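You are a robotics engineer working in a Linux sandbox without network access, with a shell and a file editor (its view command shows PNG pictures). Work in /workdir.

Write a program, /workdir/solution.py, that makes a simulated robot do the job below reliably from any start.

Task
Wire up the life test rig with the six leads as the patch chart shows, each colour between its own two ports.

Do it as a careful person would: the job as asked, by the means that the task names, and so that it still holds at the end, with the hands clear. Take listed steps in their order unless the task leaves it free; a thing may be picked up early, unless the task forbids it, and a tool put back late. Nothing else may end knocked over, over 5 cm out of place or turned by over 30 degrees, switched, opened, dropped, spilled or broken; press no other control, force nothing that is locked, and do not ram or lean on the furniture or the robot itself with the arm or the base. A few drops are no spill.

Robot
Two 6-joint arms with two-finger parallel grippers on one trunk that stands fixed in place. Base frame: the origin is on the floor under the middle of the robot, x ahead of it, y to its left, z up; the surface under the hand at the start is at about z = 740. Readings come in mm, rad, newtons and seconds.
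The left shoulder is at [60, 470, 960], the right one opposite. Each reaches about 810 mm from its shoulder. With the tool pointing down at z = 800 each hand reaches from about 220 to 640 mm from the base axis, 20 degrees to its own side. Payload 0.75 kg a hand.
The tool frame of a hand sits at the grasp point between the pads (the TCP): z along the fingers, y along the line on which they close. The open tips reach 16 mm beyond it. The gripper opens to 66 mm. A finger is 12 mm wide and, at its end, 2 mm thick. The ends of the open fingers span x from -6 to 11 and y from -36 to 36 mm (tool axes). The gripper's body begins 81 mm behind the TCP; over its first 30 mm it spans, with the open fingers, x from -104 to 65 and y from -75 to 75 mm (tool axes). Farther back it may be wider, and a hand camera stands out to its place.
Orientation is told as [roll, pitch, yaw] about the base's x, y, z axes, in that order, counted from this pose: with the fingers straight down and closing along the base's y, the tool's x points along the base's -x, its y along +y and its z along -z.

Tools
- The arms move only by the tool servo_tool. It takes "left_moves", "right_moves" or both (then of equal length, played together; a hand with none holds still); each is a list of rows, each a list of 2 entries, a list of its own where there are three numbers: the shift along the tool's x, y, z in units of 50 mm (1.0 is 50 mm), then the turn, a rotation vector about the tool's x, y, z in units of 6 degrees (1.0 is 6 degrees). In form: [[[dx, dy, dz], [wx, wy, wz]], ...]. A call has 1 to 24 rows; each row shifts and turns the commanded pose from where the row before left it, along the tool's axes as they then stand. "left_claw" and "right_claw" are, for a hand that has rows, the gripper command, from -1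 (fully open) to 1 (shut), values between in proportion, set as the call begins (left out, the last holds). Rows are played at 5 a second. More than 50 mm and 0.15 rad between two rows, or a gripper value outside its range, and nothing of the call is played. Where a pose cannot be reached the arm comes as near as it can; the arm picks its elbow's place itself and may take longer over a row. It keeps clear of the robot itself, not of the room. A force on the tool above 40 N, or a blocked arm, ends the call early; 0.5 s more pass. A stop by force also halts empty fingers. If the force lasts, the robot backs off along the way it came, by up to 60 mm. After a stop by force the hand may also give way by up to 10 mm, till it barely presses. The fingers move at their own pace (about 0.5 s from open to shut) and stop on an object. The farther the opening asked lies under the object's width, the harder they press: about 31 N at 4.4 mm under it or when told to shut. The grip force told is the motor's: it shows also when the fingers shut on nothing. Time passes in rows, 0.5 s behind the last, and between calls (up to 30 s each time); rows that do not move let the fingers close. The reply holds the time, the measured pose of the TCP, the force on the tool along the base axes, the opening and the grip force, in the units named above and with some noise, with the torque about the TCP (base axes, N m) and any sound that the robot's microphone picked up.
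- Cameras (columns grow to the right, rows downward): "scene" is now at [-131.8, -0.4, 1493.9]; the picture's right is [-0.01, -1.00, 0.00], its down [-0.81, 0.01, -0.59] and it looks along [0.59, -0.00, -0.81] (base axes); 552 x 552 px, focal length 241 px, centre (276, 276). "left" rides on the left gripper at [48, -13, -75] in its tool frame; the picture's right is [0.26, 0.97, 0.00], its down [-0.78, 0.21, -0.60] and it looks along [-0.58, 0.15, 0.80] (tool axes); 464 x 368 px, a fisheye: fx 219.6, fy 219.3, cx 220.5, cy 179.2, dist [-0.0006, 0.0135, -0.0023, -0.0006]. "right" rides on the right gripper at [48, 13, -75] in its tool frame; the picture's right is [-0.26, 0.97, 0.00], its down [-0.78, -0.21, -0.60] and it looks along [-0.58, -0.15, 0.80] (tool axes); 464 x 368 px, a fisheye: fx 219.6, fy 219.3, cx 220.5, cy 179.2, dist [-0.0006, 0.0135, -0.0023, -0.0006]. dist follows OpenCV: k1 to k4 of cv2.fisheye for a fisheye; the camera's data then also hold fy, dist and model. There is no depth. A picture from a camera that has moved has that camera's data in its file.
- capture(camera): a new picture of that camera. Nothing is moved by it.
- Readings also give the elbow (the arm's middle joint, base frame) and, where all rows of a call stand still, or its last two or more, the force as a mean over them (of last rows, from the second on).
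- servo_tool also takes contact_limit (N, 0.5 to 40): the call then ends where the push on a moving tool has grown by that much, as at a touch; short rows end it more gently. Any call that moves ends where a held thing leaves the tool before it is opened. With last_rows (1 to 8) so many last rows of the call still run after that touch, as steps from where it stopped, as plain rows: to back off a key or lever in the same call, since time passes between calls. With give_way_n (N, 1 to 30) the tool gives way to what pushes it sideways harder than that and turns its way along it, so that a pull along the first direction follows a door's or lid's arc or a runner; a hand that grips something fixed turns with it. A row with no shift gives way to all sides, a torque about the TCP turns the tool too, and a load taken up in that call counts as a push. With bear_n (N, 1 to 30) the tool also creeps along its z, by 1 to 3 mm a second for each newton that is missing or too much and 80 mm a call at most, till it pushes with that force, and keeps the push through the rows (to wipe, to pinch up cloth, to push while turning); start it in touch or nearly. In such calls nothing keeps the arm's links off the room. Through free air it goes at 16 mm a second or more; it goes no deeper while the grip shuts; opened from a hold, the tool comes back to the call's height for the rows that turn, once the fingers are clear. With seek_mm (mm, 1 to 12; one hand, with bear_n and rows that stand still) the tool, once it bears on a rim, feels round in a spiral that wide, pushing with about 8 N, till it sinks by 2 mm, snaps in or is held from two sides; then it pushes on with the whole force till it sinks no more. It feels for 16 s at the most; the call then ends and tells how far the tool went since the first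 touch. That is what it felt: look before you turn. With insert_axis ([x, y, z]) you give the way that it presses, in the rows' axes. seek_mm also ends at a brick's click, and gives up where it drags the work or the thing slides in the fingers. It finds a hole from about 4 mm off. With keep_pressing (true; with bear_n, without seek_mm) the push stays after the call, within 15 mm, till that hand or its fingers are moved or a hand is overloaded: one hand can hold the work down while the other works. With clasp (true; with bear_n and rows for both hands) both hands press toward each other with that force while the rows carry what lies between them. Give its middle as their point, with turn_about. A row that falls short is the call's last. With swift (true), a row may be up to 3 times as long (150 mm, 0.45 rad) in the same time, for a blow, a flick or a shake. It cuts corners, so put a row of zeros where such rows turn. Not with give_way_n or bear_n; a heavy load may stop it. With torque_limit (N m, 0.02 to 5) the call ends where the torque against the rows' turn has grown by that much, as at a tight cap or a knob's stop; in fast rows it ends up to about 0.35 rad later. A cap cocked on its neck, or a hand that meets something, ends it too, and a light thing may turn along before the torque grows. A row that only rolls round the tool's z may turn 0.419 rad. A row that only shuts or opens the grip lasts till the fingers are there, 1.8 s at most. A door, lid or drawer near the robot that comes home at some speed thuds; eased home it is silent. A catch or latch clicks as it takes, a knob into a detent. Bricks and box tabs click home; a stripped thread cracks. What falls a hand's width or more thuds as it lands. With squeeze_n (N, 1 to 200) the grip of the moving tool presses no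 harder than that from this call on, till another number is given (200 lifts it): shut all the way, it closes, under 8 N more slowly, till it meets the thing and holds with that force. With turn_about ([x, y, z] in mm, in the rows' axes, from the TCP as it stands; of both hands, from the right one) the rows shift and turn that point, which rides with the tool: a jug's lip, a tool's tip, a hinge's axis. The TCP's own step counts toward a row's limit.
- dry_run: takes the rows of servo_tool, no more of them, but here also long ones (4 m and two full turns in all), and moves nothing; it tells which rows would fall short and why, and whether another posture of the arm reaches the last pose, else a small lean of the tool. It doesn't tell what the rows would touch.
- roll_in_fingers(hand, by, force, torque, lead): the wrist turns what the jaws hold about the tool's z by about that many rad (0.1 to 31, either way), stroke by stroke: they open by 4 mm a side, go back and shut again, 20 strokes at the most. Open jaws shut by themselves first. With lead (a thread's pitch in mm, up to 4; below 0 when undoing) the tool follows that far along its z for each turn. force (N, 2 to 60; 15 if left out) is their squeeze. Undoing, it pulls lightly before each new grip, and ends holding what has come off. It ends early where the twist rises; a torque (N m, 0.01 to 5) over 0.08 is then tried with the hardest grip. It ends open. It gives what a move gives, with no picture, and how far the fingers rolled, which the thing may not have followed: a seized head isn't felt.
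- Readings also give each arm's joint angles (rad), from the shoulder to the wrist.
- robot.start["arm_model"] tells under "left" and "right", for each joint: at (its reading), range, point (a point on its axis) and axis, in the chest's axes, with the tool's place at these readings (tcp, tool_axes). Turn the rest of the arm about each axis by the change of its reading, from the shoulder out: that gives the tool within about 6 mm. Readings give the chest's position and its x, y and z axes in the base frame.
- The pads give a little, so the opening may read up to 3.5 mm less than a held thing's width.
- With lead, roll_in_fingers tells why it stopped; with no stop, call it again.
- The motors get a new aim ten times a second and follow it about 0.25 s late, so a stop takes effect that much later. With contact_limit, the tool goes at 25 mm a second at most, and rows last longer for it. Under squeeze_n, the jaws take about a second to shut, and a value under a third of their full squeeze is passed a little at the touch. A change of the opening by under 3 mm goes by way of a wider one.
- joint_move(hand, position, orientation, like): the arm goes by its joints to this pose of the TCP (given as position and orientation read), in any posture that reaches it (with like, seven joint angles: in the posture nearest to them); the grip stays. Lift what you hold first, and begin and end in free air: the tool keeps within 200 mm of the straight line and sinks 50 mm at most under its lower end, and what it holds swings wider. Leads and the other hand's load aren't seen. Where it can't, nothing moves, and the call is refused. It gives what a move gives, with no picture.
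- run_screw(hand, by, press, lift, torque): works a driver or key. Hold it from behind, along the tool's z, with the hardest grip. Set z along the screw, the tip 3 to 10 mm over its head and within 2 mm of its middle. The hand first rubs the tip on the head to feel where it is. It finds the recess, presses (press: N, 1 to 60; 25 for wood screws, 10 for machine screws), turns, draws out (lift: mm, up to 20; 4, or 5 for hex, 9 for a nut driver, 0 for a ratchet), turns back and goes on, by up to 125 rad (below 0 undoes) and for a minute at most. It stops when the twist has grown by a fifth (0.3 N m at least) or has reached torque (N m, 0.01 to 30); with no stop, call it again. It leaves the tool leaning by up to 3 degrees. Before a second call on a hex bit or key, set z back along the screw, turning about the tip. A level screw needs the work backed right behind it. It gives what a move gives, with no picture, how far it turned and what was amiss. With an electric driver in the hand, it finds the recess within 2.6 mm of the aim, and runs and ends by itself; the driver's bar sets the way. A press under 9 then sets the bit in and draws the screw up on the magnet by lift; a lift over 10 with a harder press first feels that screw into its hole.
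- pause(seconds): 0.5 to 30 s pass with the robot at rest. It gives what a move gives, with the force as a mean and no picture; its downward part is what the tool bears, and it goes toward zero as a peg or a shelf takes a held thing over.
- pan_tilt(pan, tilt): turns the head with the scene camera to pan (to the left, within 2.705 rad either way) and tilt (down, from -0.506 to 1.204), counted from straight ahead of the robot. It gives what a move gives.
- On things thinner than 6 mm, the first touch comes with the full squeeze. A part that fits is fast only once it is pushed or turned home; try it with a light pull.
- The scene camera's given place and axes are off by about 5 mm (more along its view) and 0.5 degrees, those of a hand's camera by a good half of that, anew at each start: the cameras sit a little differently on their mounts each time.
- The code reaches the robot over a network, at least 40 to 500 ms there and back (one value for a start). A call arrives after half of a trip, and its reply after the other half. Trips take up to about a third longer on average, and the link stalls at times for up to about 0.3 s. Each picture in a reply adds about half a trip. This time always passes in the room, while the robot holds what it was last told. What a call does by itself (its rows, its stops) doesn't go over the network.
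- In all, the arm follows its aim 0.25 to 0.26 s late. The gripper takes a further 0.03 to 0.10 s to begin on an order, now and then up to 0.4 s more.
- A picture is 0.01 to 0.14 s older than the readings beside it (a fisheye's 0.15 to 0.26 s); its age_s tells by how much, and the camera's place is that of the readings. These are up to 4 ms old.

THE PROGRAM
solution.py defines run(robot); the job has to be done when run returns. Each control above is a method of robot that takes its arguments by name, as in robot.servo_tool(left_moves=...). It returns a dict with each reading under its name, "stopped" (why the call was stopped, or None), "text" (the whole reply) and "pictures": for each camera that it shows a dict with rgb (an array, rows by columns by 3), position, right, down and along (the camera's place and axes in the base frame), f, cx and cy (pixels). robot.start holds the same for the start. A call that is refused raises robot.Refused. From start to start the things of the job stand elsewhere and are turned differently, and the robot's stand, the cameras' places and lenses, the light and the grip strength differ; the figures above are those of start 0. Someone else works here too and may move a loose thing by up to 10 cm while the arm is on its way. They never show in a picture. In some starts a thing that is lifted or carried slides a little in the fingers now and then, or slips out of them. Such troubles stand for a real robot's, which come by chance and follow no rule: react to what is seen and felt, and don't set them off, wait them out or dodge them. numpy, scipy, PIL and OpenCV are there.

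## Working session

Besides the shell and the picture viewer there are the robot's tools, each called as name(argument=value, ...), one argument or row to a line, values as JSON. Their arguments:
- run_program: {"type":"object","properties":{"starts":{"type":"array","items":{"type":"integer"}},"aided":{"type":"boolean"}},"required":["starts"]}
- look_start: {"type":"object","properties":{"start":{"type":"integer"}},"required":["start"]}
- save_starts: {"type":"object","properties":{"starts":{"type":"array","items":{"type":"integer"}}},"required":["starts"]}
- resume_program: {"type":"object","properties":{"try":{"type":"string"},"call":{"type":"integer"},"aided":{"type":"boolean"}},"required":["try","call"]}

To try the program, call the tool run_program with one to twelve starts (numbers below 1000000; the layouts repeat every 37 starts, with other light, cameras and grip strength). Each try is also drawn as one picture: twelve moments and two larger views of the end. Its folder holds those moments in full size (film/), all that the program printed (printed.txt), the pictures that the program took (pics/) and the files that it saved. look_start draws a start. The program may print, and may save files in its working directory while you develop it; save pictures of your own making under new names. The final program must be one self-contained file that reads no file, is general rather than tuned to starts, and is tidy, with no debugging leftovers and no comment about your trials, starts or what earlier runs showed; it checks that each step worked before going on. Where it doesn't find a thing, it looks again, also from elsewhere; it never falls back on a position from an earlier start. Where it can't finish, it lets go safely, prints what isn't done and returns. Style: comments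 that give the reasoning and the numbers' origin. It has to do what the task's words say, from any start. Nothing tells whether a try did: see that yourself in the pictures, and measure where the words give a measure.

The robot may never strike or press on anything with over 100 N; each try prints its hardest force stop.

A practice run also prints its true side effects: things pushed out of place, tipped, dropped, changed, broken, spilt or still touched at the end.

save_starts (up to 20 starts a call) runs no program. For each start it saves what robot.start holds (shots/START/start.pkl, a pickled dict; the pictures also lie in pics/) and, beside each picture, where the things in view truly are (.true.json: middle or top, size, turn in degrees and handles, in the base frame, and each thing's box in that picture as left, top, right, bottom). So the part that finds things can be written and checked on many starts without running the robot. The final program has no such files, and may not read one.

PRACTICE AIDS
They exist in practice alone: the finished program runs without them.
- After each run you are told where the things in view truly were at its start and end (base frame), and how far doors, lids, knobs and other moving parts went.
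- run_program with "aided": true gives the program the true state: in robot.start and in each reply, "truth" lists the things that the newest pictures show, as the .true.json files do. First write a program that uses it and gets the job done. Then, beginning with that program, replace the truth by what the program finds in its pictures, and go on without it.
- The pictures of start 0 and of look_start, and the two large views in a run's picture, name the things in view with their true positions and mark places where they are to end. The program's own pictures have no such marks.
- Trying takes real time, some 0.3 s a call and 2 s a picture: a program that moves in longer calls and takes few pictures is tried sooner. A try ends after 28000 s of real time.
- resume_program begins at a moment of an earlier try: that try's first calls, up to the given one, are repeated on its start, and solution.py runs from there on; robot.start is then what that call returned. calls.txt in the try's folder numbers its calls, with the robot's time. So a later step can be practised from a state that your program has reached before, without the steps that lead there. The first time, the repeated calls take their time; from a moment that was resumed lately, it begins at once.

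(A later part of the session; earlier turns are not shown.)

```bash
cd /workdir && cat src/k_job.py
```

```text
# ---------------------------------------------------------------------------
# The job. A lead is lifted whole by one plug, so that it comes free of the
# others, and let down where its second plug will be easy to take. Its rear
# port is served first and each box by the arm on its side: then no hand has to
# reach under or over a cable that is already in.
# ---------------------------------------------------------------------------
CABLE = 400.0
LEAD_LENGTH = 480.0  # from the middle of one plug to the tip of the other
STRAIGHT = 150.0  # so much cable is laid straight behind a plug, which it would turn otherwise
TETHER = 270.0  # how far from a seated plug its twin is carried or laid, so that the cable stays slack
WIDTH = 490.0  # so far to either side of the rig's middle the leads lie; other people's things lie beyond
TILTS = np.radians([10, -10, 25, -25, 37, -37])  # for grasps that only carry a plug


class Job:
    def __init__(self, cell):
        self.cell, self.bench, self.arms = cell, cell.bench, cell.arms
        self.ground = None  # the bench as the head camera last saw it
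        self.shunned = []  # places at which a plug could not be taken
        self.tried = []  # places at which the present lead has been laid
        self.middle = np.mean([box.pose[1] for box in self.bench.boxes])

    def sockets(self, colour, filled):
        return [s for s in self.bench.sockets if s.colour == colour and s.filled == filled]

    def room(self, places):
        return np.min([box.distance(places) for box in self.bench.boxes], axis=0)

    def shunning(self, places, more=()):
        return sum(norm(places - place, axis=-1) < 25 for place in [*self.shunned, *more])

    def floor(self):
        """A grid of the places on the bench where leads may be put."""
        near, far = self.cell.front + 40, self.bench.chart[0] - 40
        return level_grid(((near + far) / 2, self.middle), ((far - near) / 2, WIDTH - 70), TABLE + THICK / 2, 20.0)

    def on_floor(self, values, places):
        """Values given on that grid, at any places; beyond it they rise by 10 for each mm."""
        cells = (self.floor()[0, 0, :2] - places[..., :2]) / 20
        within = np.clip(cells, 0, np.subtract(values.shape, 1))
        return ndimage.map_coordinates(values, np.moveaxis(within, -1, 0), order=1) + 200 * norm(cells - within, axis=-1)

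    # ---- which port, by which arm ----

    def course(self, colour):
        """The lead's empty sockets in the order in which they are served, each with its arm: the one on
        the side of the lead's rear box (of the narrower, if it has two), wherever that reaches."""
        front, *rear = sorted(self.bench.boxes, key=lambda box: box.pose[0])
        home = min((s.box for s in self.bench.sockets if s.colour == colour), key=lambda box: (box is front, box.size[1]))
        arms = self.arms if home.pose[1] == max(box.pose[1] for box in rear) else self.arms[::-1]
        course = []
        for socket in sorted(self.sockets(colour, False), key=lambda s: (s.box is front, norm(s.place - arms[0].shoulder))):
            able = [arm for arm in arms if upright_posture(self.bench, arm, socket) is not None]
            if not able:
                raise Trouble("no arm reaches the port")
            course.append((socket, able[0]))
        return course

    def order(self):
        """The leads from the middle of the rear row outward, so that each hand works away from its finished cables."""
        rear = sorted(self.bench.boxes, key=lambda box: box.pose[0])[1:]
        middle = np.mean([box.pose[1] for box in rear])
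        ends = {}
        for socket in self.bench.sockets:
            ends.setdefault(socket.colour, []).extend([socket.place[1] - middle] * (socket.box in rear))
        return sorted(ends, key=lambda colour: (len(ends[colour]) < 2, sum(ends[colour]) > 0, abs(sum(ends[colour]))))

    # ---- finding a plug ----

    def credit(self, plug):
        """How surely a match is a plug. A lone plug scores over 0.8 from close by and one in a heap over 0.6,
        but other people's parts score up to 0.7."""
        return plug.score - 0.2 * (abs(plug.place[1] - self.middle) > WIDTH) - (self.room(plug.place) < 0)

    def inspect(self, colour, place, arms):
        """The plugs of a colour round a place, as a hand sees them from close by, and that ground."""
        for pitch, arm in itertools.product((10, -5, -20, -35), arms):
            q = self.cell.vantage(arm, place, 215, (pitch,), (0, 30, -30))
            if q is not None:
                self.cell.travel(arm, q, opening=66)
                tag("inspect")
                ground = Ground(arm.look(), place, (85, 85), self.bench.solids + [Fingers(arm)])
                plugs = ground.plugs(colour)
                note("inspect", arm.side, place, [(p.place[:2], p.angle, p.score) for p in plugs])
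                return [plug for plug in plugs if self.credit(plug) > 0.6], ground
        return [], None

    def search(self, colour, hint):
        """Give the plugs of a colour, one close look after another."""
        if hint and not self.cell.jolted:
            yield self.inspect(colour, *hint)
        self.ground = Ground(self.cell.overview(), (450, 30), (260, 600), self.bench.solids)
        candidates, tried = [plug for plug in self.ground.plugs(colour) if self.credit(plug) > 0], []
        note("scene", colour, [(p.place[:2], p.angle, p.score) for p in candidates[:5]])
        for candidate in sorted(candidates, key=lambda plug: 0.05 * self.shunning(plug.place) - self.credit(plug)):
            near = all(norm(candidate.place - s.place) < CABLE for s in self.sockets(colour, True))
            if near and len(tried) < 4 and all(norm(candidate.place - place) > 50 for place in tried):
                tried.append(candidate.place)
                yield self.inspect(colour, candidate.place, sorted(self.arms, key=lambda arm: norm(arm.shoulder - candidate.place)))

    # ---- planning ----

    def givers(self, plug):
        """The grasps in which a plug can be lifted at all, with a cost for leaning and for having little to spare."""
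        grasps, pose = [Grasp(arm, turn, tilt) for tilt in TILTS for turn in (0, np.pi) for arm in self.arms], ([plug.place], [plug.angle])
        return {grasp: 40 * abs(grasp.tilt) + 250 * (not grasp.possible(self.bench, *pose)[0])
                for grasp in grasps if grasp.possible(self.bench, *pose, SPARE / 3, 0)[0]}

    def poses(self):
        """All ways for a plug to lie on the bench: a grid of places and angles."""
        grid, angles = self.floor(), np.arange(-np.pi, np.pi, np.pi / 12)
        return np.repeat(grid[:, :, None], len(angles), 2), np.broadcast_to(angles, (*grid.shape[:2], len(angles)))

    def chances(self, grasps, places, turns, wanted, caution=1.5):
        """How likely one of these grasps will take a plug that is meant to lie so, for the `wanted` ones. When
        a plug is let go, the cable shifts it by some 6 mm and turns it by a third of a radian."""
        fits, wanted = np.zeros(turns.shape, bool), ndimage.maximum_filter(wanted, (3, 3, 7), mode=("nearest", "nearest", "wrap"))
        for grasp in grasps:
            untried = wanted & ~fits
            fits[untried] = grasp.possible(self.bench, places[untried], turns[untried], SPARE / 2, 4)
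        return ndimage.gaussian_filter(fits * 1.0, np.multiply((0.45, 0.45, 1.2), caution), mode=("nearest", "nearest", "wrap"))

    def staging(self, plug, givers, taker):
        """Where to lay a plug so that the taker can bring it to a port, or at least can lift it if it could not
        so far. Gives the cost, the grasp for carrying it there and the plug as it is to lie (infinite, None, None if there is no way)."""
        best = np.inf, None, None
        if not givers:
            return best
        places, turns = self.poses()
        tips = places + (BODY / 2 + PIN) * heading(turns)
        room = np.minimum(self.room(places), self.room(tips))
        free = (room > 18) & (tips[..., 0] > self.cell.front + 25)
        free &= np.any([norm(places - arm.shoulder, axis=-1) < 750 for arm in {grasp.arm for grasp in givers}], axis=0)
        cost = (2 * np.maximum(55 - room, 0) + 0.1 * norm(places - plug.place, axis=-1)
                + 900 * self.ground.clutter(places, 20, plug.colour) + 300 * self.shunning(places, self.tried))
        # The cable turns a plug till the pin points away from where it comes from.
        anchors = self.sockets(plug.colour, True)
        for anchor in anchors:
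            free &= norm(places - anchor.place, axis=-1) < TETHER + 25
            cost += 120 * wrap(turns - bearing(places - anchor.place)) ** 2
        chances = self.chances([Grasp(taker)], places, turns, free)
        if all(grasp.arm is not taker for grasp in givers):
            lifts = [Grasp(taker, turn, tilt) for tilt in TILTS for turn in (0, np.pi)]
            chances = np.maximum(chances, 0.65 * self.chances(lifts, places, turns, free, 1))
        free &= chances > 0.05
        places, turns, cost = places[free], turns[free], (cost + 700 * (1 - chances))[free]
        trails = {arm: self.trails(plug.colour, arm, plug.place, places, turns)[0] for arm in {grasp.arm for grasp in givers} if not anchors}
        for grasp, awkward in givers.items():
            q, reached = grasp.arm.joints_for(*grasp.pose(places, turns))
            if anchors:
                # Spinning the wrist twists the cable.
                total = cost + 6 * (q[:, 5] - (grasp.arm.q if self.cell.held else grasp.joints(plug, 0))[5]) ** 2
            else:
                total = cost + trails[grasp.arm]
            total = np.where(reached, total + awkward, np.inf)
            worth = np.argsort(total)[:min(600, np.sum(total < best[0]))]
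            fits = worth[grasp.possible(self.bench, places[worth], turns[worth], room=8)]
            if len(fits):
                best = total[fits[0]], grasp, Plug(plug.colour, places[fits[0]], turns[fits[0]], 1.0)
        note("staging", best[0])
        return best

    def landing_costs(self, colour, arm, start):
        """For each place of the floor, how bad it is for letting down the second plug of a lead that hangs over `start`."""
        places = self.floor()
        reach = norm((places - arm.shoulder)[..., :2], axis=-1)
        # It swings and lands up to 4 cm off, and on its way it must not catch on a box.
        passing = np.min([self.room(start + (places - start) * t) for t in np.linspace(0.2, 1, 9)], axis=0)
        return (0.15 * np.maximum(75 - self.room(places), 0) ** 2 + 4 * np.maximum(self.cell.front + 75 - places[..., 0], 0)
                + 900 * self.ground.clutter(places, 25, colour) + 2 * np.maximum(-passing, 0) + 5 * np.maximum(reach - 640, 0))

    def landing_for_port(self, colour, arm, start, socket, taker):
        """Where the second plug is best left while the first goes into a socket, for the taker to fetch it."""
        places, turns = self.poses()
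        out = (places[:, :, 0] - socket.place) * [1, 1, 0]
        outward = np.abs(wrap(turns - bearing(out)[..., None])) <= np.pi / 24
        cost = 700 * (1 - (self.chances([Grasp(taker)], places, turns, outward) * outward).max(-1))
        # From the hand over the port, the cable reaches 280 mm along the bench.
        cost += 9 * np.maximum(norm(out, axis=-1) - 280, 0) + 1.5 * np.maximum(250 - norm(out, axis=-1), 0)
        # The cable is to run neither under the hand nor over another box.
        back = bearing(-arm.pose(upright_posture(self.bench, arm, socket))[1][:, 2])
        cost += 200 * np.maximum(0.9 - np.abs(wrap(bearing(out) - back)), 0)
        for t in (0.4, 0.6, 0.8):
            cost += 25 * sum(box.distance(socket.place + t * out) < 0 for box in self.bench.boxes if box is not socket.box)
        # It touches down a little farther out, and is drawn straight from there.
        costs, touches = self.landing_costs(colour, arm, start), places[:, :, 0] + 45 * unit(out)
        best = np.unravel_index((cost + (costs + self.on_floor(costs, touches)) / 2).argmin(), cost.shape)
        return places[best][0], touches[best]

    def trails(self, colour, arm, start, places, turns):
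        """For plugs that are to lie so, the cost of the best way to lay out the cable, and where the second plug
        then lands. All of the cable is laid out, since slack curls into loops; it may bend once."""
        bends, short = np.array(list(itertools.product(np.arange(-1.6, 1.61, 0.2), (0, 40, 80)))).T
        bend = (places - STRAIGHT * heading(turns))[:, None]
        ends = bend - (LEAD_LENGTH + 10 - STRAIGHT - short)[:, None] * heading(turns[:, None] + bends)
        cost = self.on_floor(self.landing_costs(colour, arm, start), ends) + 50 * bends ** 2 + 0.03 * short ** 2
        floor = self.floor()
        under = 50 * np.clip(1 - self.room(floor) / 15, 0, 4) + 150 * self.ground.clutter(floor, 12, colour)
        for points in [bend + t * (places[:, None] - bend) for t in (0.3, 0.6)] + [bend + t * (ends - bend) for t in np.arange(0, 1, 0.2)]:
            # A cable may lie nearer to the bench's edge than a plug.
            cost += self.on_floor(under, points + np.clip(floor[-1, 0, 0] - points[..., :1], 0, 25) * [1, 0, 0])
        return cost.min(1), ends[np.arange(len(ends)), cost.argmin(1)]

    def plan(self, plugs, ground, taker):
        """Choose a plug and a grasp. Gives them with the plug as it is to be laid first, or with None to go straight on."""
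        options = []
        for plug in plugs:
            beside = plug.place + corners((-12, -4, 4), (-13, -9, 0, 9, 13), (0,)) @ rot_z(plug.angle).T
            cost = 3 * (1 - self.credit(plug)) + 5 * ground.clutter(beside, 2, plug.colour).mean() + 0.8 * self.shunning(plug.place)
            direct = Grasp(taker).possible(self.bench, [plug.place], [plug.angle], SPARE / 2, 4)[0]
            # If it cannot be laid for the taker, the other arm may lay it better for itself first.
            options += [(cost, plug, None)] * bool(direct) + [(cost + (1.5 if arm is taker else 6), plug, arm) for arm in self.arms]
        least, best = np.inf, None
        for _, plug, arm in sorted(options, key=lambda option: option[0]):
            # Beyond a cost of 1000 the cable would not come to lie on free ground.
            if least < 1000 or best and self.tried and arm not in (None, taker):
                break
            cost, grasp, laid = self.staging(plug, self.givers(plug), arm) if arm else (0, Grasp(taker), None)
            if cost < least:
                least, best = cost, (plug, grasp, laid)
        return best

    # ---- taking, carrying and laying ----

    def touch_down(self, grasp, plug, opening=None):
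        """Lower the fingertips on to the bench, so that their height is certain, and stop pressing.
        Gives how far above the bench they stand."""
        arm = grasp.arm
        stopped = arm.move(grasp.joints(plug, 20), step=15, opening=opening) or arm.move(grasp.joints(plug, 6), step=9)
        if not stopped and (arm.pose()[0] - grasp.pose(plug.place, plug.angle)[0])[2] < 10.5:
            # The farther the arm reaches, the softer it is and the deeper it has to aim.
            arm.move(grasp.joints(plug, -2 - norm((plug.place - arm.shoulder)[:2]) / 120), step=5)
        arm.play([arm.rest()])
        miss = arm.pose()[0] - grasp.pose(plug.place, plug.angle)[0]
        note("touch", miss @ rot_z(plug.angle))
        return miss[2]

    @staticmethod
    def neighbours(ground, plug):
        """How far from a plug's left and right side the next plug begins, and whether anything at all lies within the jaws."""
        across, gaps, crowded = np.arange(8, 28.0), [], False
        for side in (1, -1):
            beside = plug.place + corners((-14, -8, -2, 4), side * across, (0,)) @ rot_z(plug.angle).T
            taken = ground.clutter(beside, 0.8).reshape(4, -1)
            # What is 7 mm wide is no cable.
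            wide = np.lib.stride_tricks.sliding_window_view(np.sort(taken, axis=0)[-2] > 0.5, 7).all(1)
            gaps.append(across[wide.argmax()] - THICK / 2 if wide.any() else np.inf)
            crowded |= taken[:, 2:7].max() > 0.5
        return np.array(gaps), crowded

    def reach_down(self, grasp, plug, earlier):
        """Set the fingertips down on either side of a plug, each in the middle of the room that it has there;
        where a finger hides that room, the gaps seen `earlier` count. Gives the plug as last seen, the
        fingertips' height, and whether something else lies between them."""
        arm, doubted = grasp.arm, self.shunning(plug.place) > 1
        # The fingers come down to about 1.7 mm sideways, and a narrow gap may take several tries.
        dithers = [0, 1.5, -1.5, 0.5]
        for _ in range(6):
            self.cell.travel(arm, grasp.joints(plug, HOVER), opening=JAWS)
            tag("hover")
            ground = Ground(arm.look(), plug.place, (22, 22), self.bench.solids + [Fingers(arm)])
            seen = [match for match in ground.plugs(plug.colour) if match.score > 0.52]
            note("hover", [(((p.place - plug.place) @ rot_z(plug.angle))[:2], wrap(p.angle - plug.angle), p.score) for p in seen])
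            # Glare can hide a plug from so close; if it was found here twice, the fingers will tell.
            if not seen and not doubted:
                raise Trouble("the plug is gone")
            before, plug = plug, min(seen or [plug], key=lambda other: norm(other.place - plug.place))
            if not grasp.possible(self.bench, [plug.place], [plug.angle], 0, -3)[0]:
                raise Trouble("the plug lies otherwise than it seemed")
            if norm(plug.place - before.place) > 12 or abs(wrap(plug.angle - before.angle)) > 0.25:
                earlier = np.inf
                continue
            gaps, crowded = self.neighbours(ground, plug)
            left, right = np.clip(np.where(np.isinf(gaps), earlier, gaps) / 2 - 0.7, 0.3, (JAWS - THICK) / 2)
            note("gaps", gaps, earlier, crowded)
            aim = plug.shifted(0, (left - right) / 2 + dithers.pop(0))
            height = self.touch_down(grasp, aim, THICK + left + right)
            # The bench's height is known to 3 mm; a cable is 4 mm thick, and another plug 13.
            if height < 8.5:
                return plug, height, crowded
            arm.move(grasp.joints(aim, HOVER), step=15)
            if not dithers:
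                break
        raise Trouble("the fingers do not get down beside the plug")

    def pick(self, grasp, plug, ground):
        """Take a plug that was seen on this ground. Gives the grip, or None if it will do for carrying only."""
        arm = grasp.arm
        self.shunned.append(plug.place)
        plug, height, crowded = self.reach_down(grasp, plug, self.neighbours(ground, plug)[0])
        arm.play([arm.aim], opening=0)
        # The pads give by 1 mm on a plug. On its edge it is 4 mm wider, and so it is with a cable beside
        # it; that is left lying if the fingers close higher up.
        wide = arm.reading("opening") >= 14
        if wide and crowded:
            arm.play([arm.aim], opening=JAWS)
            arm.move(grasp.joints(plug, 14), step=15)
            arm.move(grasp.joints(plug, height + 5), step=5)
            arm.play([arm.aim], opening=0)
        width, grip = arm.reading("opening"), grasp.grip(plug, *arm.pose(), wide)
        if not 10 < width < 18.5:
            arm.play([arm.aim], opening=JAWS)
            arm.move(grasp.joints(plug, HOVER), step=15)
            raise Trouble(f"the fingers closed to {width} mm, not on a plug")
        self.shunned.pop()
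        self.cell.held = grasp
        if not grasp.for_plugging or height > 5 or wide and crowded:
            return None
        self.cell.travel(arm, grasp.joints(plug, HOVER))
        tag("grip", grip)
        first = grip.tip.copy()  # DEV
        grip.take(arm.look(), *arm.pose())
        grip.on_edge = arm.reading("opening") >= 14
        contrast = grip.measure((5, 3.5), 0.45, 14)
        note("grip", first, grip.tip, grip.lean - LEAN, contrast, width)
        return grip

    def hang(self, place, goal):
        """Hold the lead up so that its second plug hangs 6 cm over a place. The cable keeps some of every bend
        and twist, so the tail points down as far as it can without a turn on the way to the joint angles `goal`."""
        grasp = self.cell.held
        arm, out = grasp.arm, unit((place - grasp.arm.shoulder) * [1, 1, 0])
        *angles, astray = np.array(list(itertools.product(bearing(out) + np.arange(-1.5, 1.6, 0.3), np.pi - np.arange(0.5, 1.6, 0.2),
                                                          np.arange(-3, 3.1, 0.25), (-120, -80, -40, 0, 40, 80)))).T
        axes = Rotation.from_euler("ZYZ", np.transpose(angles)).as_matrix()
        tail = -axes @ grasp.axes[0]
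        level, rise = tail * [1, 1, 0], 1 + tail[:, 2:]
        # The stiff cable bows out from the tail, the wider and the longer the more that points up.
        tcp = place * [1, 1, 0] + astray[:, None] * out - 35 * rise * unit(level) - 15 * level + (TABLE + LEAD_LENGTH + 55 - 45 * rise) * UP
        q, reached = arm.joints_for(tcp, axes, SPARE / 2)
        reached &= (norm((tcp - HAND * axes[..., 2] - arm.shoulder)[:, :2], axis=1) > 130) & (q[:, 4] > 0.5)
        twist = np.arccos(np.clip(axes[..., 1] @ arm.pose(goal)[1][:, 1], -1, 1))
        cost = np.arccos(np.clip(-tail[:, 2], -1, 1)) ** 2 + 3 * twist ** 2 + 0.15 * np.sum((q - goal) ** 2, 1) + (astray / 25) ** 2
        if not reached.any():
            raise Trouble("the lead cannot be lifted here")
        best = np.where(reached, cost, np.inf).argmin()
        note("hang", q[best], "tail", tail[best], "twist", twist[best], astray[best])
        self.cell.travel(arm, q[best])
        tag("hang")  # DEV
        self.cell.link.capture("scene")  # DEV

    def paying_out(self, start, landing, end, goal):
        """Lift the whole lead where it lies and carry it over a landing place. Gives the way on to above
        `end`, along which the second plug touches down and the cable is laid out."""
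        way, last = unit((end - landing) * [1, 1, 0]), norm((end - landing)[:2])
        self.hang(start, goal)
        self.hang(landing - 25 * way, goal)
        tcp = self.cell.held.arm.pose()[0]
        bow, taut = (tcp - landing + 25 * way) * [1, 1, 0], tcp[2] - TABLE - 70
        lengths = np.linspace(25, last, 4)[:, None]
        heights = np.minimum(np.sqrt(np.maximum(taut ** 2 - lengths ** 2, 0)) - 25, LEAD_LENGTH + 80 - lengths)
        return list(landing + lengths * way + bow * (1 - lengths / last) + UP * np.maximum(heights, CRUISE - TABLE))

    def overhead(self, anchor, end, beyond=0.0):
        """Places on an arch over the lead's seated plug. Carried along it, the cable is lifted clear and
        cannot catch on the other plugs. By going `beyond` the end, its slack falls away from the arm."""
        arm = self.cell.held.arm
        aside = np.cross(UP, unit((end - anchor.place) * [1, 1, 0]))
        places = np.linspace(arm.pose()[0], end + beyond * aside * np.sign(aside @ (end - arm.shoulder)), 6)[1:] * [1, 1, 0]
        if self.room(places).min() > 20:
            return []
        heights = np.sqrt(np.maximum(TETHER ** 2 - norm((places - anchor.place)[:, :2], axis=1) ** 2, 0))
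        return list(places + UP * np.maximum(anchor.place[2] + BODY + heights, CRUISE)[:, None])

    def lay(self, laid):
        grasp = self.cell.held
        arm, anchors, start = grasp.arm, self.sockets(laid.colour, True), grasp.arm.pose()[0]
        self.tried.append(laid.place)
        if anchors:
            via = self.overhead(anchors[0], laid.place)[:-1]
        else:
            landing = self.trails(laid.colour, arm, start, laid.place[None], np.array([laid.angle]))[1][0]
            note("land at", landing)
            via = self.paying_out(start, landing, laid.shifted(-STRAIGHT, 0).place, grasp.joints(laid, HOVER))
        # Coming in along the pin draws the cable straight, so that it does not turn the plug afterwards.
        behind = laid.shifted(-45, 0)
        first = behind if grasp.possible(self.bench, [behind.place], [behind.angle], room=12)[0] else laid
        self.cell.travel(arm, grasp.joints(first, HOVER), via=via)
        self.touch_down(grasp, laid)
        arm.play([arm.aim], opening=JAWS)
        self.cell.held = None
        arm.move(grasp.joints(laid, HOVER), step=15)
        tag("laid")  # DEV
        self.cell.link.capture("scene")  # DEV

    def lay_ready(self, colour, taker):
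        """Lay the held plug where the taker can grip it afresh. Gives where to look for it."""
        grasp = self.cell.held
        laid = self.staging(Plug(colour, grasp.arm.pose()[0], 0.0, 1.0), {grasp: 0}, taker)[2]
        if not laid:
            raise Trouble("no room to lay the plug")
        note("lay", laid.place[:2], laid.angle)
        self.lay(laid)
        return laid.place, [taker, grasp.arm]

    def let_go(self, colour):
        """Free the hand after trouble. Gives where to look for the plug, if it was laid down in good order."""
        for _ in range(2):
            if self.cell.held and self.cell.held.arm.reading("opening") > 8:
                try:
                    return self.lay_ready(colour, self.cell.held.arm)
                except Trouble as trouble:
                    note("TROUBLE laying", trouble)
        if self.cell.held:
            arm, self.cell.held = self.cell.held.arm, None
            arm.play([arm.rest()], opening=JAWS)
        return None

    # ---- the whole ----

    def advance(self, colour, hint):
        """Plug in one plug of a lead, or lay it ready. Gives where to look next, if that is known."""
        for plugs, ground in self.search(colour, hint):
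            (socket, taker), *later = self.course(colour)
            plan = self.plan(plugs, ground, taker)
            if plan:
                break
        else:
            raise Trouble("no plug to be had")
        plug, grasp, laid = plan
        note("plan", str(socket), grasp.arm.side, plug.place[:2], plug.angle, grasp.tilt, laid and (laid.place[:2], laid.angle, taker.side))
        grip = self.pick(grasp, plug, ground)
        if laid:
            self.lay(laid)
            return laid.place, [taker, grasp.arm]
        if not grip:
            return self.lay_ready(colour, taker)
        insertion = Insertion(self.cell, taker, socket, grip)
        note("insert", insertion.posture)
        if later:
            place, landing = self.landing_for_port(colour, taker, plug.place, socket, later[0][1])
            note("land at", landing, place)
            via, hint = self.paying_out(plug.place, landing, socket.place, insertion.posture), (place, [later[0][1], taker])
        else:
            via, hint = self.overhead(self.sockets(colour, True)[0], socket.place, 55), None
        insertion.approach(via)
        insertion.run()
        return hint

    def wire(self, colour):
        hint, troubles = None, 0
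        self.shunned, self.tried = [], []
        for _ in range(12):
            if not self.sockets(colour, False) or troubles > 4:
                return
            note("==", colour)
            try:
                hint = self.advance(colour, hint)
            except Trouble as trouble:
                note("TROUBLE", trouble)
                troubles += 1
                hint = self.let_go(colour)

    def work(self):
        """Wire all leads. One that gives trouble waits till the others are out of its way."""
        for _ in range(3):
            for colour in self.order():
                self.wire(colour)
            with contextlib.suppress(Trouble):
                self.cell.overview()
                if all(socket.filled for socket in self.bench.sockets):
                    return
```

```bash
cd /workdir && cat src/i_cell.py src/g_hand.py
```

```text
# ---------------------------------------------------------------------------
# Moving about, and getting to know the bench.
# ---------------------------------------------------------------------------
CRUISE = TABLE + 195  # the fingers pass over the arches of the leads that are in
HEAD_POSES = [(0.0, 0.94), (0.1, 1.04), (-0.1, 0.84), (-0.2, 1.0), (0.2, 0.88)]  # pan and tilt; the first shows the whole bench


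class Cell:
    """The robot at its bench. One arm works at a time while the other is parked."""

    def __init__(self, link, boxes):
        self.link, self.bench = link, Bench(boxes)
        self.arms = [Arm(link, "left"), Arm(link, "right")]
        self.parked = set()
        self.head_shift = np.zeros(6)  # what the head camera's given pose is off by
        self.front = None  # x of the bench's front edge
        self.held = None  # the grasp in which a plug is held
        self.jolted = False  # whether something has happened that may have shifted a box

    def park_pose(self, arm):
        # Above and beside the leads: out of the other arm's way and out of the head camera's view.
        return arm.joints_for(np.array([290.0, -500.0 * arm.sign, 1020.0]), tool_axes(0))[0]

    def park(self, arm):
        if arm not in self.parked:
            self.travel(arm, self.park_pose(arm))
            self.parked.add(arm)

    def raised(self, arm, q):
        tcp, axes = arm.pose(q)
        if tcp[2] > CRUISE - 10:
            return q
        above = np.r_[tcp[:2], CRUISE]
        straight, reached = arm.joints_for(above, axes, spare=0)
        return straight if reached and norm(straight - q) < 0.9 else arm.bring(q, np.zeros(3), above)

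    def routes(self, arm, goal, via):
        """Ways to a goal, the best first: straight if it is near, else up, across and down; by nearer
        and higher places if the chart or the stand is in the way."""
        (a, a_axes), (b, b_axes) = arm.pose(), arm.pose(goal)
        up, down = self.raised(arm, arm.q), self.raised(arm, goal)
        detours = [[np.r_[min(a[0], b[0]) - back, (a[1] + b[1]) / 2, max(CRUISE + 30, (a[2] + b[2]) / 2)]] for back in (0, 90)]
        if not via and norm((a - b)[:2]) < 90 and norm(goal - arm.q) < 1.2 and min(a[2], b[2]) < TABLE + 80:
            yield [goal]
        for places in [via] * bool(via) + [[]] + detours:
            between = [arm.passing(q, place) for q, place in zip(np.linspace(up, down, len(places) + 2)[1:], places)]
            route = [arm.q, up, *[q for q in between if q is not None], down, goal]
            yield [q for before, q in zip(route, route[1:]) if q is not before] or [goal]

    def room(self, arm, route, opening):
        """The least clearance of the hand on a route from where it stands."""
        way = [arm.q] + [q for a, b in zip([arm.q, *route], route) for q in arm.way(a, b, 45)]
        return self.bench.clearance(arm, *map(np.array, zip(*map(arm.pose, way))), opening).min()

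    def travel(self, arm, goal, opening=None, via=()):
        for other in self.arms:
            if other is not arm:
                self.park(other)
        self.parked.discard(arm)
        width = int(max(arm.reading("opening"), opening or 0) / 4 + 1) * 4
        if arm.adrift:
            note("adrift")
            arm.move(self.raised(arm, arm.q))
            arm.jump(arm.q)
        for dodge in ([-70, 0, 5], [-30, -70 * arm.sign, 5], [-30, 70 * arm.sign, 5], None):
            start, best = arm.q, (-np.inf, None)
            enough = min(25, *[self.bench.clearance(arm, *arm.pose(q), width) - 3 for q in (start, goal)])
            for route in self.routes(arm, goal, list(via)):
                best = max(best, (self.room(arm, route, width), route), key=lambda option: option[0])
                if best[0] >= enough:
                    break
            if best[0] < min(enough, 0):
                raise Trouble("no free way for the hand")
            stopped = arm.move(*best[1], step=32 if self.held else 44, opening=opening)
            if self.held and arm.reading("opening") < 8:
                raise Trouble("the plug slipped out of the fingers")
            if not stopped:
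                # Friction and sag keep a joint within 0.05 rad of its aim.
                arm.adrift |= np.abs(arm.aim - arm.q - LEAD.mean(0)).max() > 0.06
                return
            note("travel stopped", stopped)
            # Most likely a cable has caught. Pulling on would drag a box, so go back, and slip out on the level.
            self.jolted = True
            passed = np.argmin([norm(arm.pose(q)[0] - arm.pose()[0]) for q in best[1]])
            arm.move(*best[1][:passed][::-1], start)
            if self.held or dodge is None:
                break
            tcp, axes = arm.pose()
            aside = arm.passing(arm.q, tcp + rot_z(bearing(tcp - arm.shoulder)) @ dodge)
            if aside is not None and self.room(arm, [aside], width) > min(enough, 2):
                arm.move(aside, step=15)
        raise Trouble(stopped)

    def vantage(self, arm, target, distance, pitches, turns):
        """Joint angles from which the hand camera sees a place past its own fingers; None if there are none."""
        camera, sight = np.array([48, 13 * arm.sign, -75]), unit(np.array([-0.2, 0, 1]))
        for pitch, turn in itertools.product(pitches, turns):
            axes = tool_axes(bearing(target - arm.shoulder) - arm.sign * rad(turn), rad(pitch))
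            tcp = target - axes @ (camera + distance * sight)
            q, reached = arm.joints_for(tcp, axes)
            if reached and self.bench.clearance(arm, tcp, axes, 68) > 25:
                return q
        return None

    def head_view(self):
        for arm in self.arms:
            self.park(arm)
        return View(self.link.capture("scene")).moved(self.head_shift)

    def overview(self):
        """A picture of the bench by the head camera. The boxes are measured anew if one has moved."""
        view = self.head_view()
        for box in self.bench.boxes:
            score, pose = spot_box(view, box, box.pose, (25, 25, 0.09))
            # A panel under its leads still correlates by 0.5, and is placed to 3 mm and 0.04 rad.
            if score < 0.4 or norm(pose[:2] - box.pose[:2]) > 7 or abs(pose[2] - box.pose[2]) > 0.07:
                note("MOVED", box.name, score, pose - box.pose)
                self.jolted = True
        if self.jolted:
            for box in self.bench.boxes:
                box.pose = spot_box(view, box, box.pose, (150, 150, 0.51))[1]
            self.bench.rebuild()
            self.survey()
            view = self.head_view()
        return view

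    def survey(self):
        """Place the boxes and both arms to a millimetre, from eight close looks."""
        bench, self.jolted = self.bench, False
        survey, (front, *rear) = Survey(bench.boxes, self.arms), sorted(bench.boxes, key=lambda box: box.pose[0])
        # The hand keeps above the arches of the leads.
        distance = 240 if any(socket.filled for socket in bench.sockets) else 200
        for arm in self.arms:
            near, far = sorted(rear, key=lambda box: arm.sign * box.pose[1])
            middles = [box.to_base(np.zeros(3)) for box in (front, near, far)]
            for target, pitches, turns in ((middles[0], (10, 0, -10, -20, -30), (45, 30)), (middles[1], (-10, -20, -30), (-10, 0)),
                                           ((middles[1] + middles[2]) / 2, (-45, -55), (25, 35, 15)), (middles[0], (-45, -55), (-25, -35, 0, 25))):
                q = self.vantage(arm, target, distance, pitches, turns)
                if q is not None:
                    self.travel(arm, q, opening=66)
                    tag("survey")
                    located = locate(arm.look(), bench.boxes, 8, 0.08)
                    note("survey", located and len(located[1]))
                    if located:
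                        survey.add(arm, *located)
                        survey.fit(5)
                        bench.audit(located[1])
        if len({sight[0] for sight in survey.sights}) < len(self.arms):
            raise Trouble("the hands do not see the boxes")
        survey.fit()
        shift = np.mean([box.pose for box in bench.boxes] - survey.first, axis=0)[:2]
        self.head_shift[:2] += shift
        bench.chart[:2] += shift
        bench.rebuild()
        note("boxes", [box.pose for box in bench.boxes], "shift", self.head_shift[:2], [arm.error for arm in self.arms])

    def turn_head(self, pan, tilt):
        self.link.call("pan_tilt", pan=pan, tilt=tilt)
        self.link.call("pause", seconds=0.5)
        return self.head_view()

    def prepare(self):
        """Find the boxes and read the chart. Its letters are 4 pixels high, so the evidence of several
        poses of the head is added up till the reading is clear."""
        bench, missing, evidence = self.bench, list(self.bench.boxes), (0, 0)
        for arm in self.arms:
            arm.jump(self.park_pose(arm))
            self.parked.add(arm)
        for pose in HEAD_POSES:
            view = self.turn_head(*pose)
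            # A bare panel correlates by 0.75 or more, the chart by 0.45.
            for box in list(missing):
                score, box.pose = spot_box(view, box)
                note(box.name, score, box.pose)
                if score > 0.6:
                    missing.remove(box)
            front, *rear = sorted(bench.boxes, key=lambda box: box.pose[0])
            score, chart = spot_chart(view, np.mean([box.pose for box in rear], axis=0))
            if score > 0.35 and not missing:
                bench.chart = chart if bench.chart is None else bench.chart
                evidence = [a + b for a, b in zip(evidence, chart_evidence(view, chart, bench.boxes))]
                (bar_rows, bar_lead), (port_rows, port_lead) = map(best_match, evidence)
                note("chart", score, chart, bar_lead, port_lead, port_rows)
                if min(bar_lead, port_lead) > 0.25:
                    break
        if bench.chart is None:
            raise Trouble("the boxes and the chart are not to be seen")
        colours = dict(zip(bar_rows, BARS))
        for socket, row in zip(bench.sockets, port_rows):
            socket.colour = colours[row]
        self.front = front_edge(self.turn_head(*HEAD_POSES[0]), front.pose[0] - 75)
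        note("front", self.front)
        bench.rebuild()
        self.survey()
# ---------------------------------------------------------------------------
# The hand, and what stands in its way.
# ---------------------------------------------------------------------------
FINGERTIP = 16.0  # beyond the TCP
# A lying plug is taken with the hand leaning back over its cable. At 37 degrees the bracket on
# the hand's back clears the bench then, and the camera clears the panels once the plug is upright.
TILT = rad(37)
LEAN = np.pi / 2 - TILT  # between such a plug and the fingers
JAWS = 27  # opening for a plug: 7 mm to spare a side, and the next plug lies 25 mm off
HOVER = 40  # from this height the hand takes its last look at a plug and comes straight down


@functools.lru_cache(None)
def hand_shape(sign, opening):
    """The hand's convex parts in its own axes, and points spread over them.

    Fingers, camera, rail, motor and bracket, as measured in pictures of one hand by the other.
    """
    finger = np.r_[corners((-6, 7), (0, 2), (FINGERTIP,)), corners((-21, 21), (2, 24), (-32,)),
                   corners((-30, 30), (2, 29), (-62,)), corners((-22, 22), (4, 29), (-85,))] + [0, opening / 2, 0]
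    parts = [finger, finger * [1, -1, 1], corners((42, 66), (13 * sign - 10, 13 * sign + 10), (-93, -73)),
             corners((-32, 30), (-77, 77), (-112, -79)), corners((-36, 30), (-36, 36), (-235, -112)),
             corners((-110, -32), (-26, 26), (-148, -96))]
    cloud = np.array([a + (b - a) * t for part in parts for a, b in itertools.combinations(part, 2) for t in np.linspace(0, 1, 7)])
    solids = [Solid(part) for part in parts]
    # Only points on the parts' edges matter, and one for each 8 mm of them.
    cloud = cloud[np.any([(np.abs(solid.heights(cloud)) < 0.01).sum(1) * (solid.gap(cloud) < 0.01) > 1 for solid in solids], axis=0)]
    return solids, np.concatenate([*parts, cloud[np.unique(np.round(cloud / 8), axis=0, return_index=True)[1]]])


class Fingers:
    """What a hand's own fingers hide from its camera."""

    def __init__(self, arm):
        self.tcp, self.axes = arm.pose()
        self.parts = hand_shape(arm.sign, round(arm.reading("opening")))[0][:2]

    def hides(self, eye, points, margin):
        eye, points = (eye - self.tcp) @ self.axes, (points - self.tcp) @ self.axes
        return np.any([part.hides(eye, points, margin) for part in self.parts], axis=0)


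class Socket:
    """A port, the colour that the chart gives it, and whether its plug is in."""

    def __init__(self, box, name):
        self.box, self.name, self.colour, self.filled = box, name, None, False

    def __str__(self):
        return f"{self.colour} lead in {self.box.name} {self.name}"

    @property
    def place(self):
        return self.box.port(self.name)

    def outline(self):
        """Points on a plug that stands here."""
        return self.place + np.r_[corners((-6.5, 0, 6.5), (-6.5, 0, 6.5), (15, BODY)), corners((-3, 3), (-3, 3), (BODY + 10,))]


class Bench:
    """The boxes, their sockets, the chart and the robot's own stand."""

    def __init__(self, boxes):
        self.boxes, self.chart, self.solids = boxes, None, []
        self.sockets = [Socket(box, name) for box in boxes for name in box.ports]

    def rebuild(self):
        self.solids = [Solid(box.to_base(corners(*[(-d / 2, d / 2) for d in box.size[:2]], (-box.size[2], 0)))) for box in self.boxes]
        # The chart is placed by the head camera alone, so it is taken 15 mm nearer and wider.
        sheet = on_sheet(self.chart - [15, 0, 0], corners((-SHEET[0] / 2 - 15, SHEET[0] / 2 + 15), (0, SHEET[1] + 15), (0,))[:, :2])
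        self.solids.append(Solid(np.r_[sheet, sheet * [1, 1, 0] + TABLE * UP]))
        # The robot's stand is 95 mm higher than the bench and ends 175 mm ahead of its middle.
        self.solids.append(Solid(corners((-300, 180), (-800, 800), (600, 838))))

    def audit(self, found):
        """Note the ports that these matches show empty. Beside a plug a port's ring correlates by 0.9 at the most."""
        for socket, (box, mark, _, correlation) in itertools.product(self.sockets, found):
            if socket.filled and box is socket.box and norm(mark - box.ports[socket.name]) < 3 and correlation > 0.95:
                note("AUDIT", str(socket), correlation)
                socket.filled = False

    def clearance(self, arm, tcp, axes, opening):
        """How far a hand in one or many poses stays from boxes, chart, stand and the plugs that are in."""
        parts, cloud = hand_shape(arm.sign, opening)
        cloud = tcp[..., None, :] + cloud @ np.swapaxes(axes, -1, -2)
        points = [box.to_base(corners(*[(-d / 2, d / 2) for d in box.size[:2]], (0,))) for box in self.boxes]
        points = (np.concatenate(points + [s.outline() for s in self.sockets if s.filled]) - tcp[..., None, :]) @ axes
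        return np.min([solid.gap(cloud).min(-1) for solid in self.solids] + [part.gap(points).min(-1) for part in parts], axis=0)


class Grasp:
    """A way to take a lying plug: the fingertips stand on the bench on either side of its middle. The camera
    is on the pin's side (turn 0) or the cable's (turn pi), and the hand leans away from the camera by `tilt`."""

    def __init__(self, arm, turn=0.0, tilt=TILT):
        self.arm, self.turn, self.tilt, self.axes = arm, turn, tilt, tool_axes(np.pi + turn, tilt)
        self.for_plugging = turn == 0 and tilt == TILT

    def pose(self, place, angle, lift=0.0):
        axes = np.stack([heading(angle), heading(angle + np.pi / 2), heading(angle) * 0 + UP], -1) @ self.axes
        # A leaning finger stands on its corner, 6 mm off its middle.
        return place - FINGERTIP * axes[..., 2] + (6 * abs(np.sin(self.tilt)) - THICK / 2 + lift) * UP, axes

    def joints(self, plug, lift):
        q, reached = self.arm.joints_for(*self.pose(plug.place, plug.angle, lift), spare=0)
        if not reached:
            raise Trouble("the plug lies out of reach")
        return q

    def possible(self, bench, places, angles, spare=SPARE, room=6):
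        """For which of these lying plugs the arm reaches this grasp, with room for the hand on its way down."""
        poses = [self.pose(np.array(places), np.array(angles), lift) for lift in (0, HOVER)]
        (low, low_ok), (high, high_ok) = (self.arm.joints_for(*pose, spare) for pose in poses)
        fits = low_ok & high_ok & (norm(high - low, axis=1) < 1)
        for tcp, axes in poses:
            for part in np.array_split(np.flatnonzero(fits), fits.sum() // 200 + 1):
                fits[part] = bench.clearance(self.arm, tcp[part], axes[part], JAWS) > room
        return fits

    def grip(self, plug, tcp, axes, on_edge=False):
        """The grip that the hand gets on a plug if it closes in this pose."""
        # That the fingertips stand on the bench fixes the height better than the readings do. Plugs
        # seen seated in their ports show that they then sit 2.9 mm farther up the pads than drawn.
        height, along = self.pose(plug.place, plug.angle)[0][2] - 2.9 - 2 * on_edge, heading(plug.angle) @ axes
        return Grip((plug.tip - np.r_[tcp[:2], height]) @ axes * [1, 0, 1], np.arctan2(along[0], along[2]), on_edge)


def upright_posture(bench, arm, socket, grip=None):
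    """The best joint angles for pushing a plug into a socket; None if there are none."""
    grasp, plug = Grasp(arm), Plug(None, np.zeros(3), 0.0, 1.0)
    grip, best = grip or grasp.grip(plug, *grasp.pose(plug.place, plug.angle)), (None, -np.inf)
    for yaw in np.arange(-1.2, 1.21, 0.08):
        axes = tool_axes(yaw, -np.arcsin(grip.upright[0]))
        q, reached = arm.joints_for(socket.place - axes @ grip.tip, axes)
        if reached:
            room = bench.clearance(arm, *arm.pose(arm.bring(q, grip.tip, socket.place - PIN * UP)), 20)
            # A bent elbow and a bent wrist are steadier; a straight wrist spins the forearm at the least change of pose.
            merit = min(room, 7) / 2 + 4 * min(q[2], 1.1) + 4 * min(q[4], 0.6) - 0.3 * abs(q[3]) - 0.5 * abs(yaw - socket.box.pose[2])
            # The cables rise straight out of the plugs that are in, and should not be pressed.
            for stub in ((s.place + np.outer((60, 80, 100), UP) - arm.pose(q)[0]) @ axes for s in bench.sockets if s.filled):
                merit -= max(25 - min(part.gap(stub).min() for part in hand_shape(arm.sign, 20)[0]), 0) / 25
            if room > 2 and max(abs(q[3]), abs(q[5])) < 2.6 and merit > best[1]:
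                best = (q, merit)
    return best[0]
```

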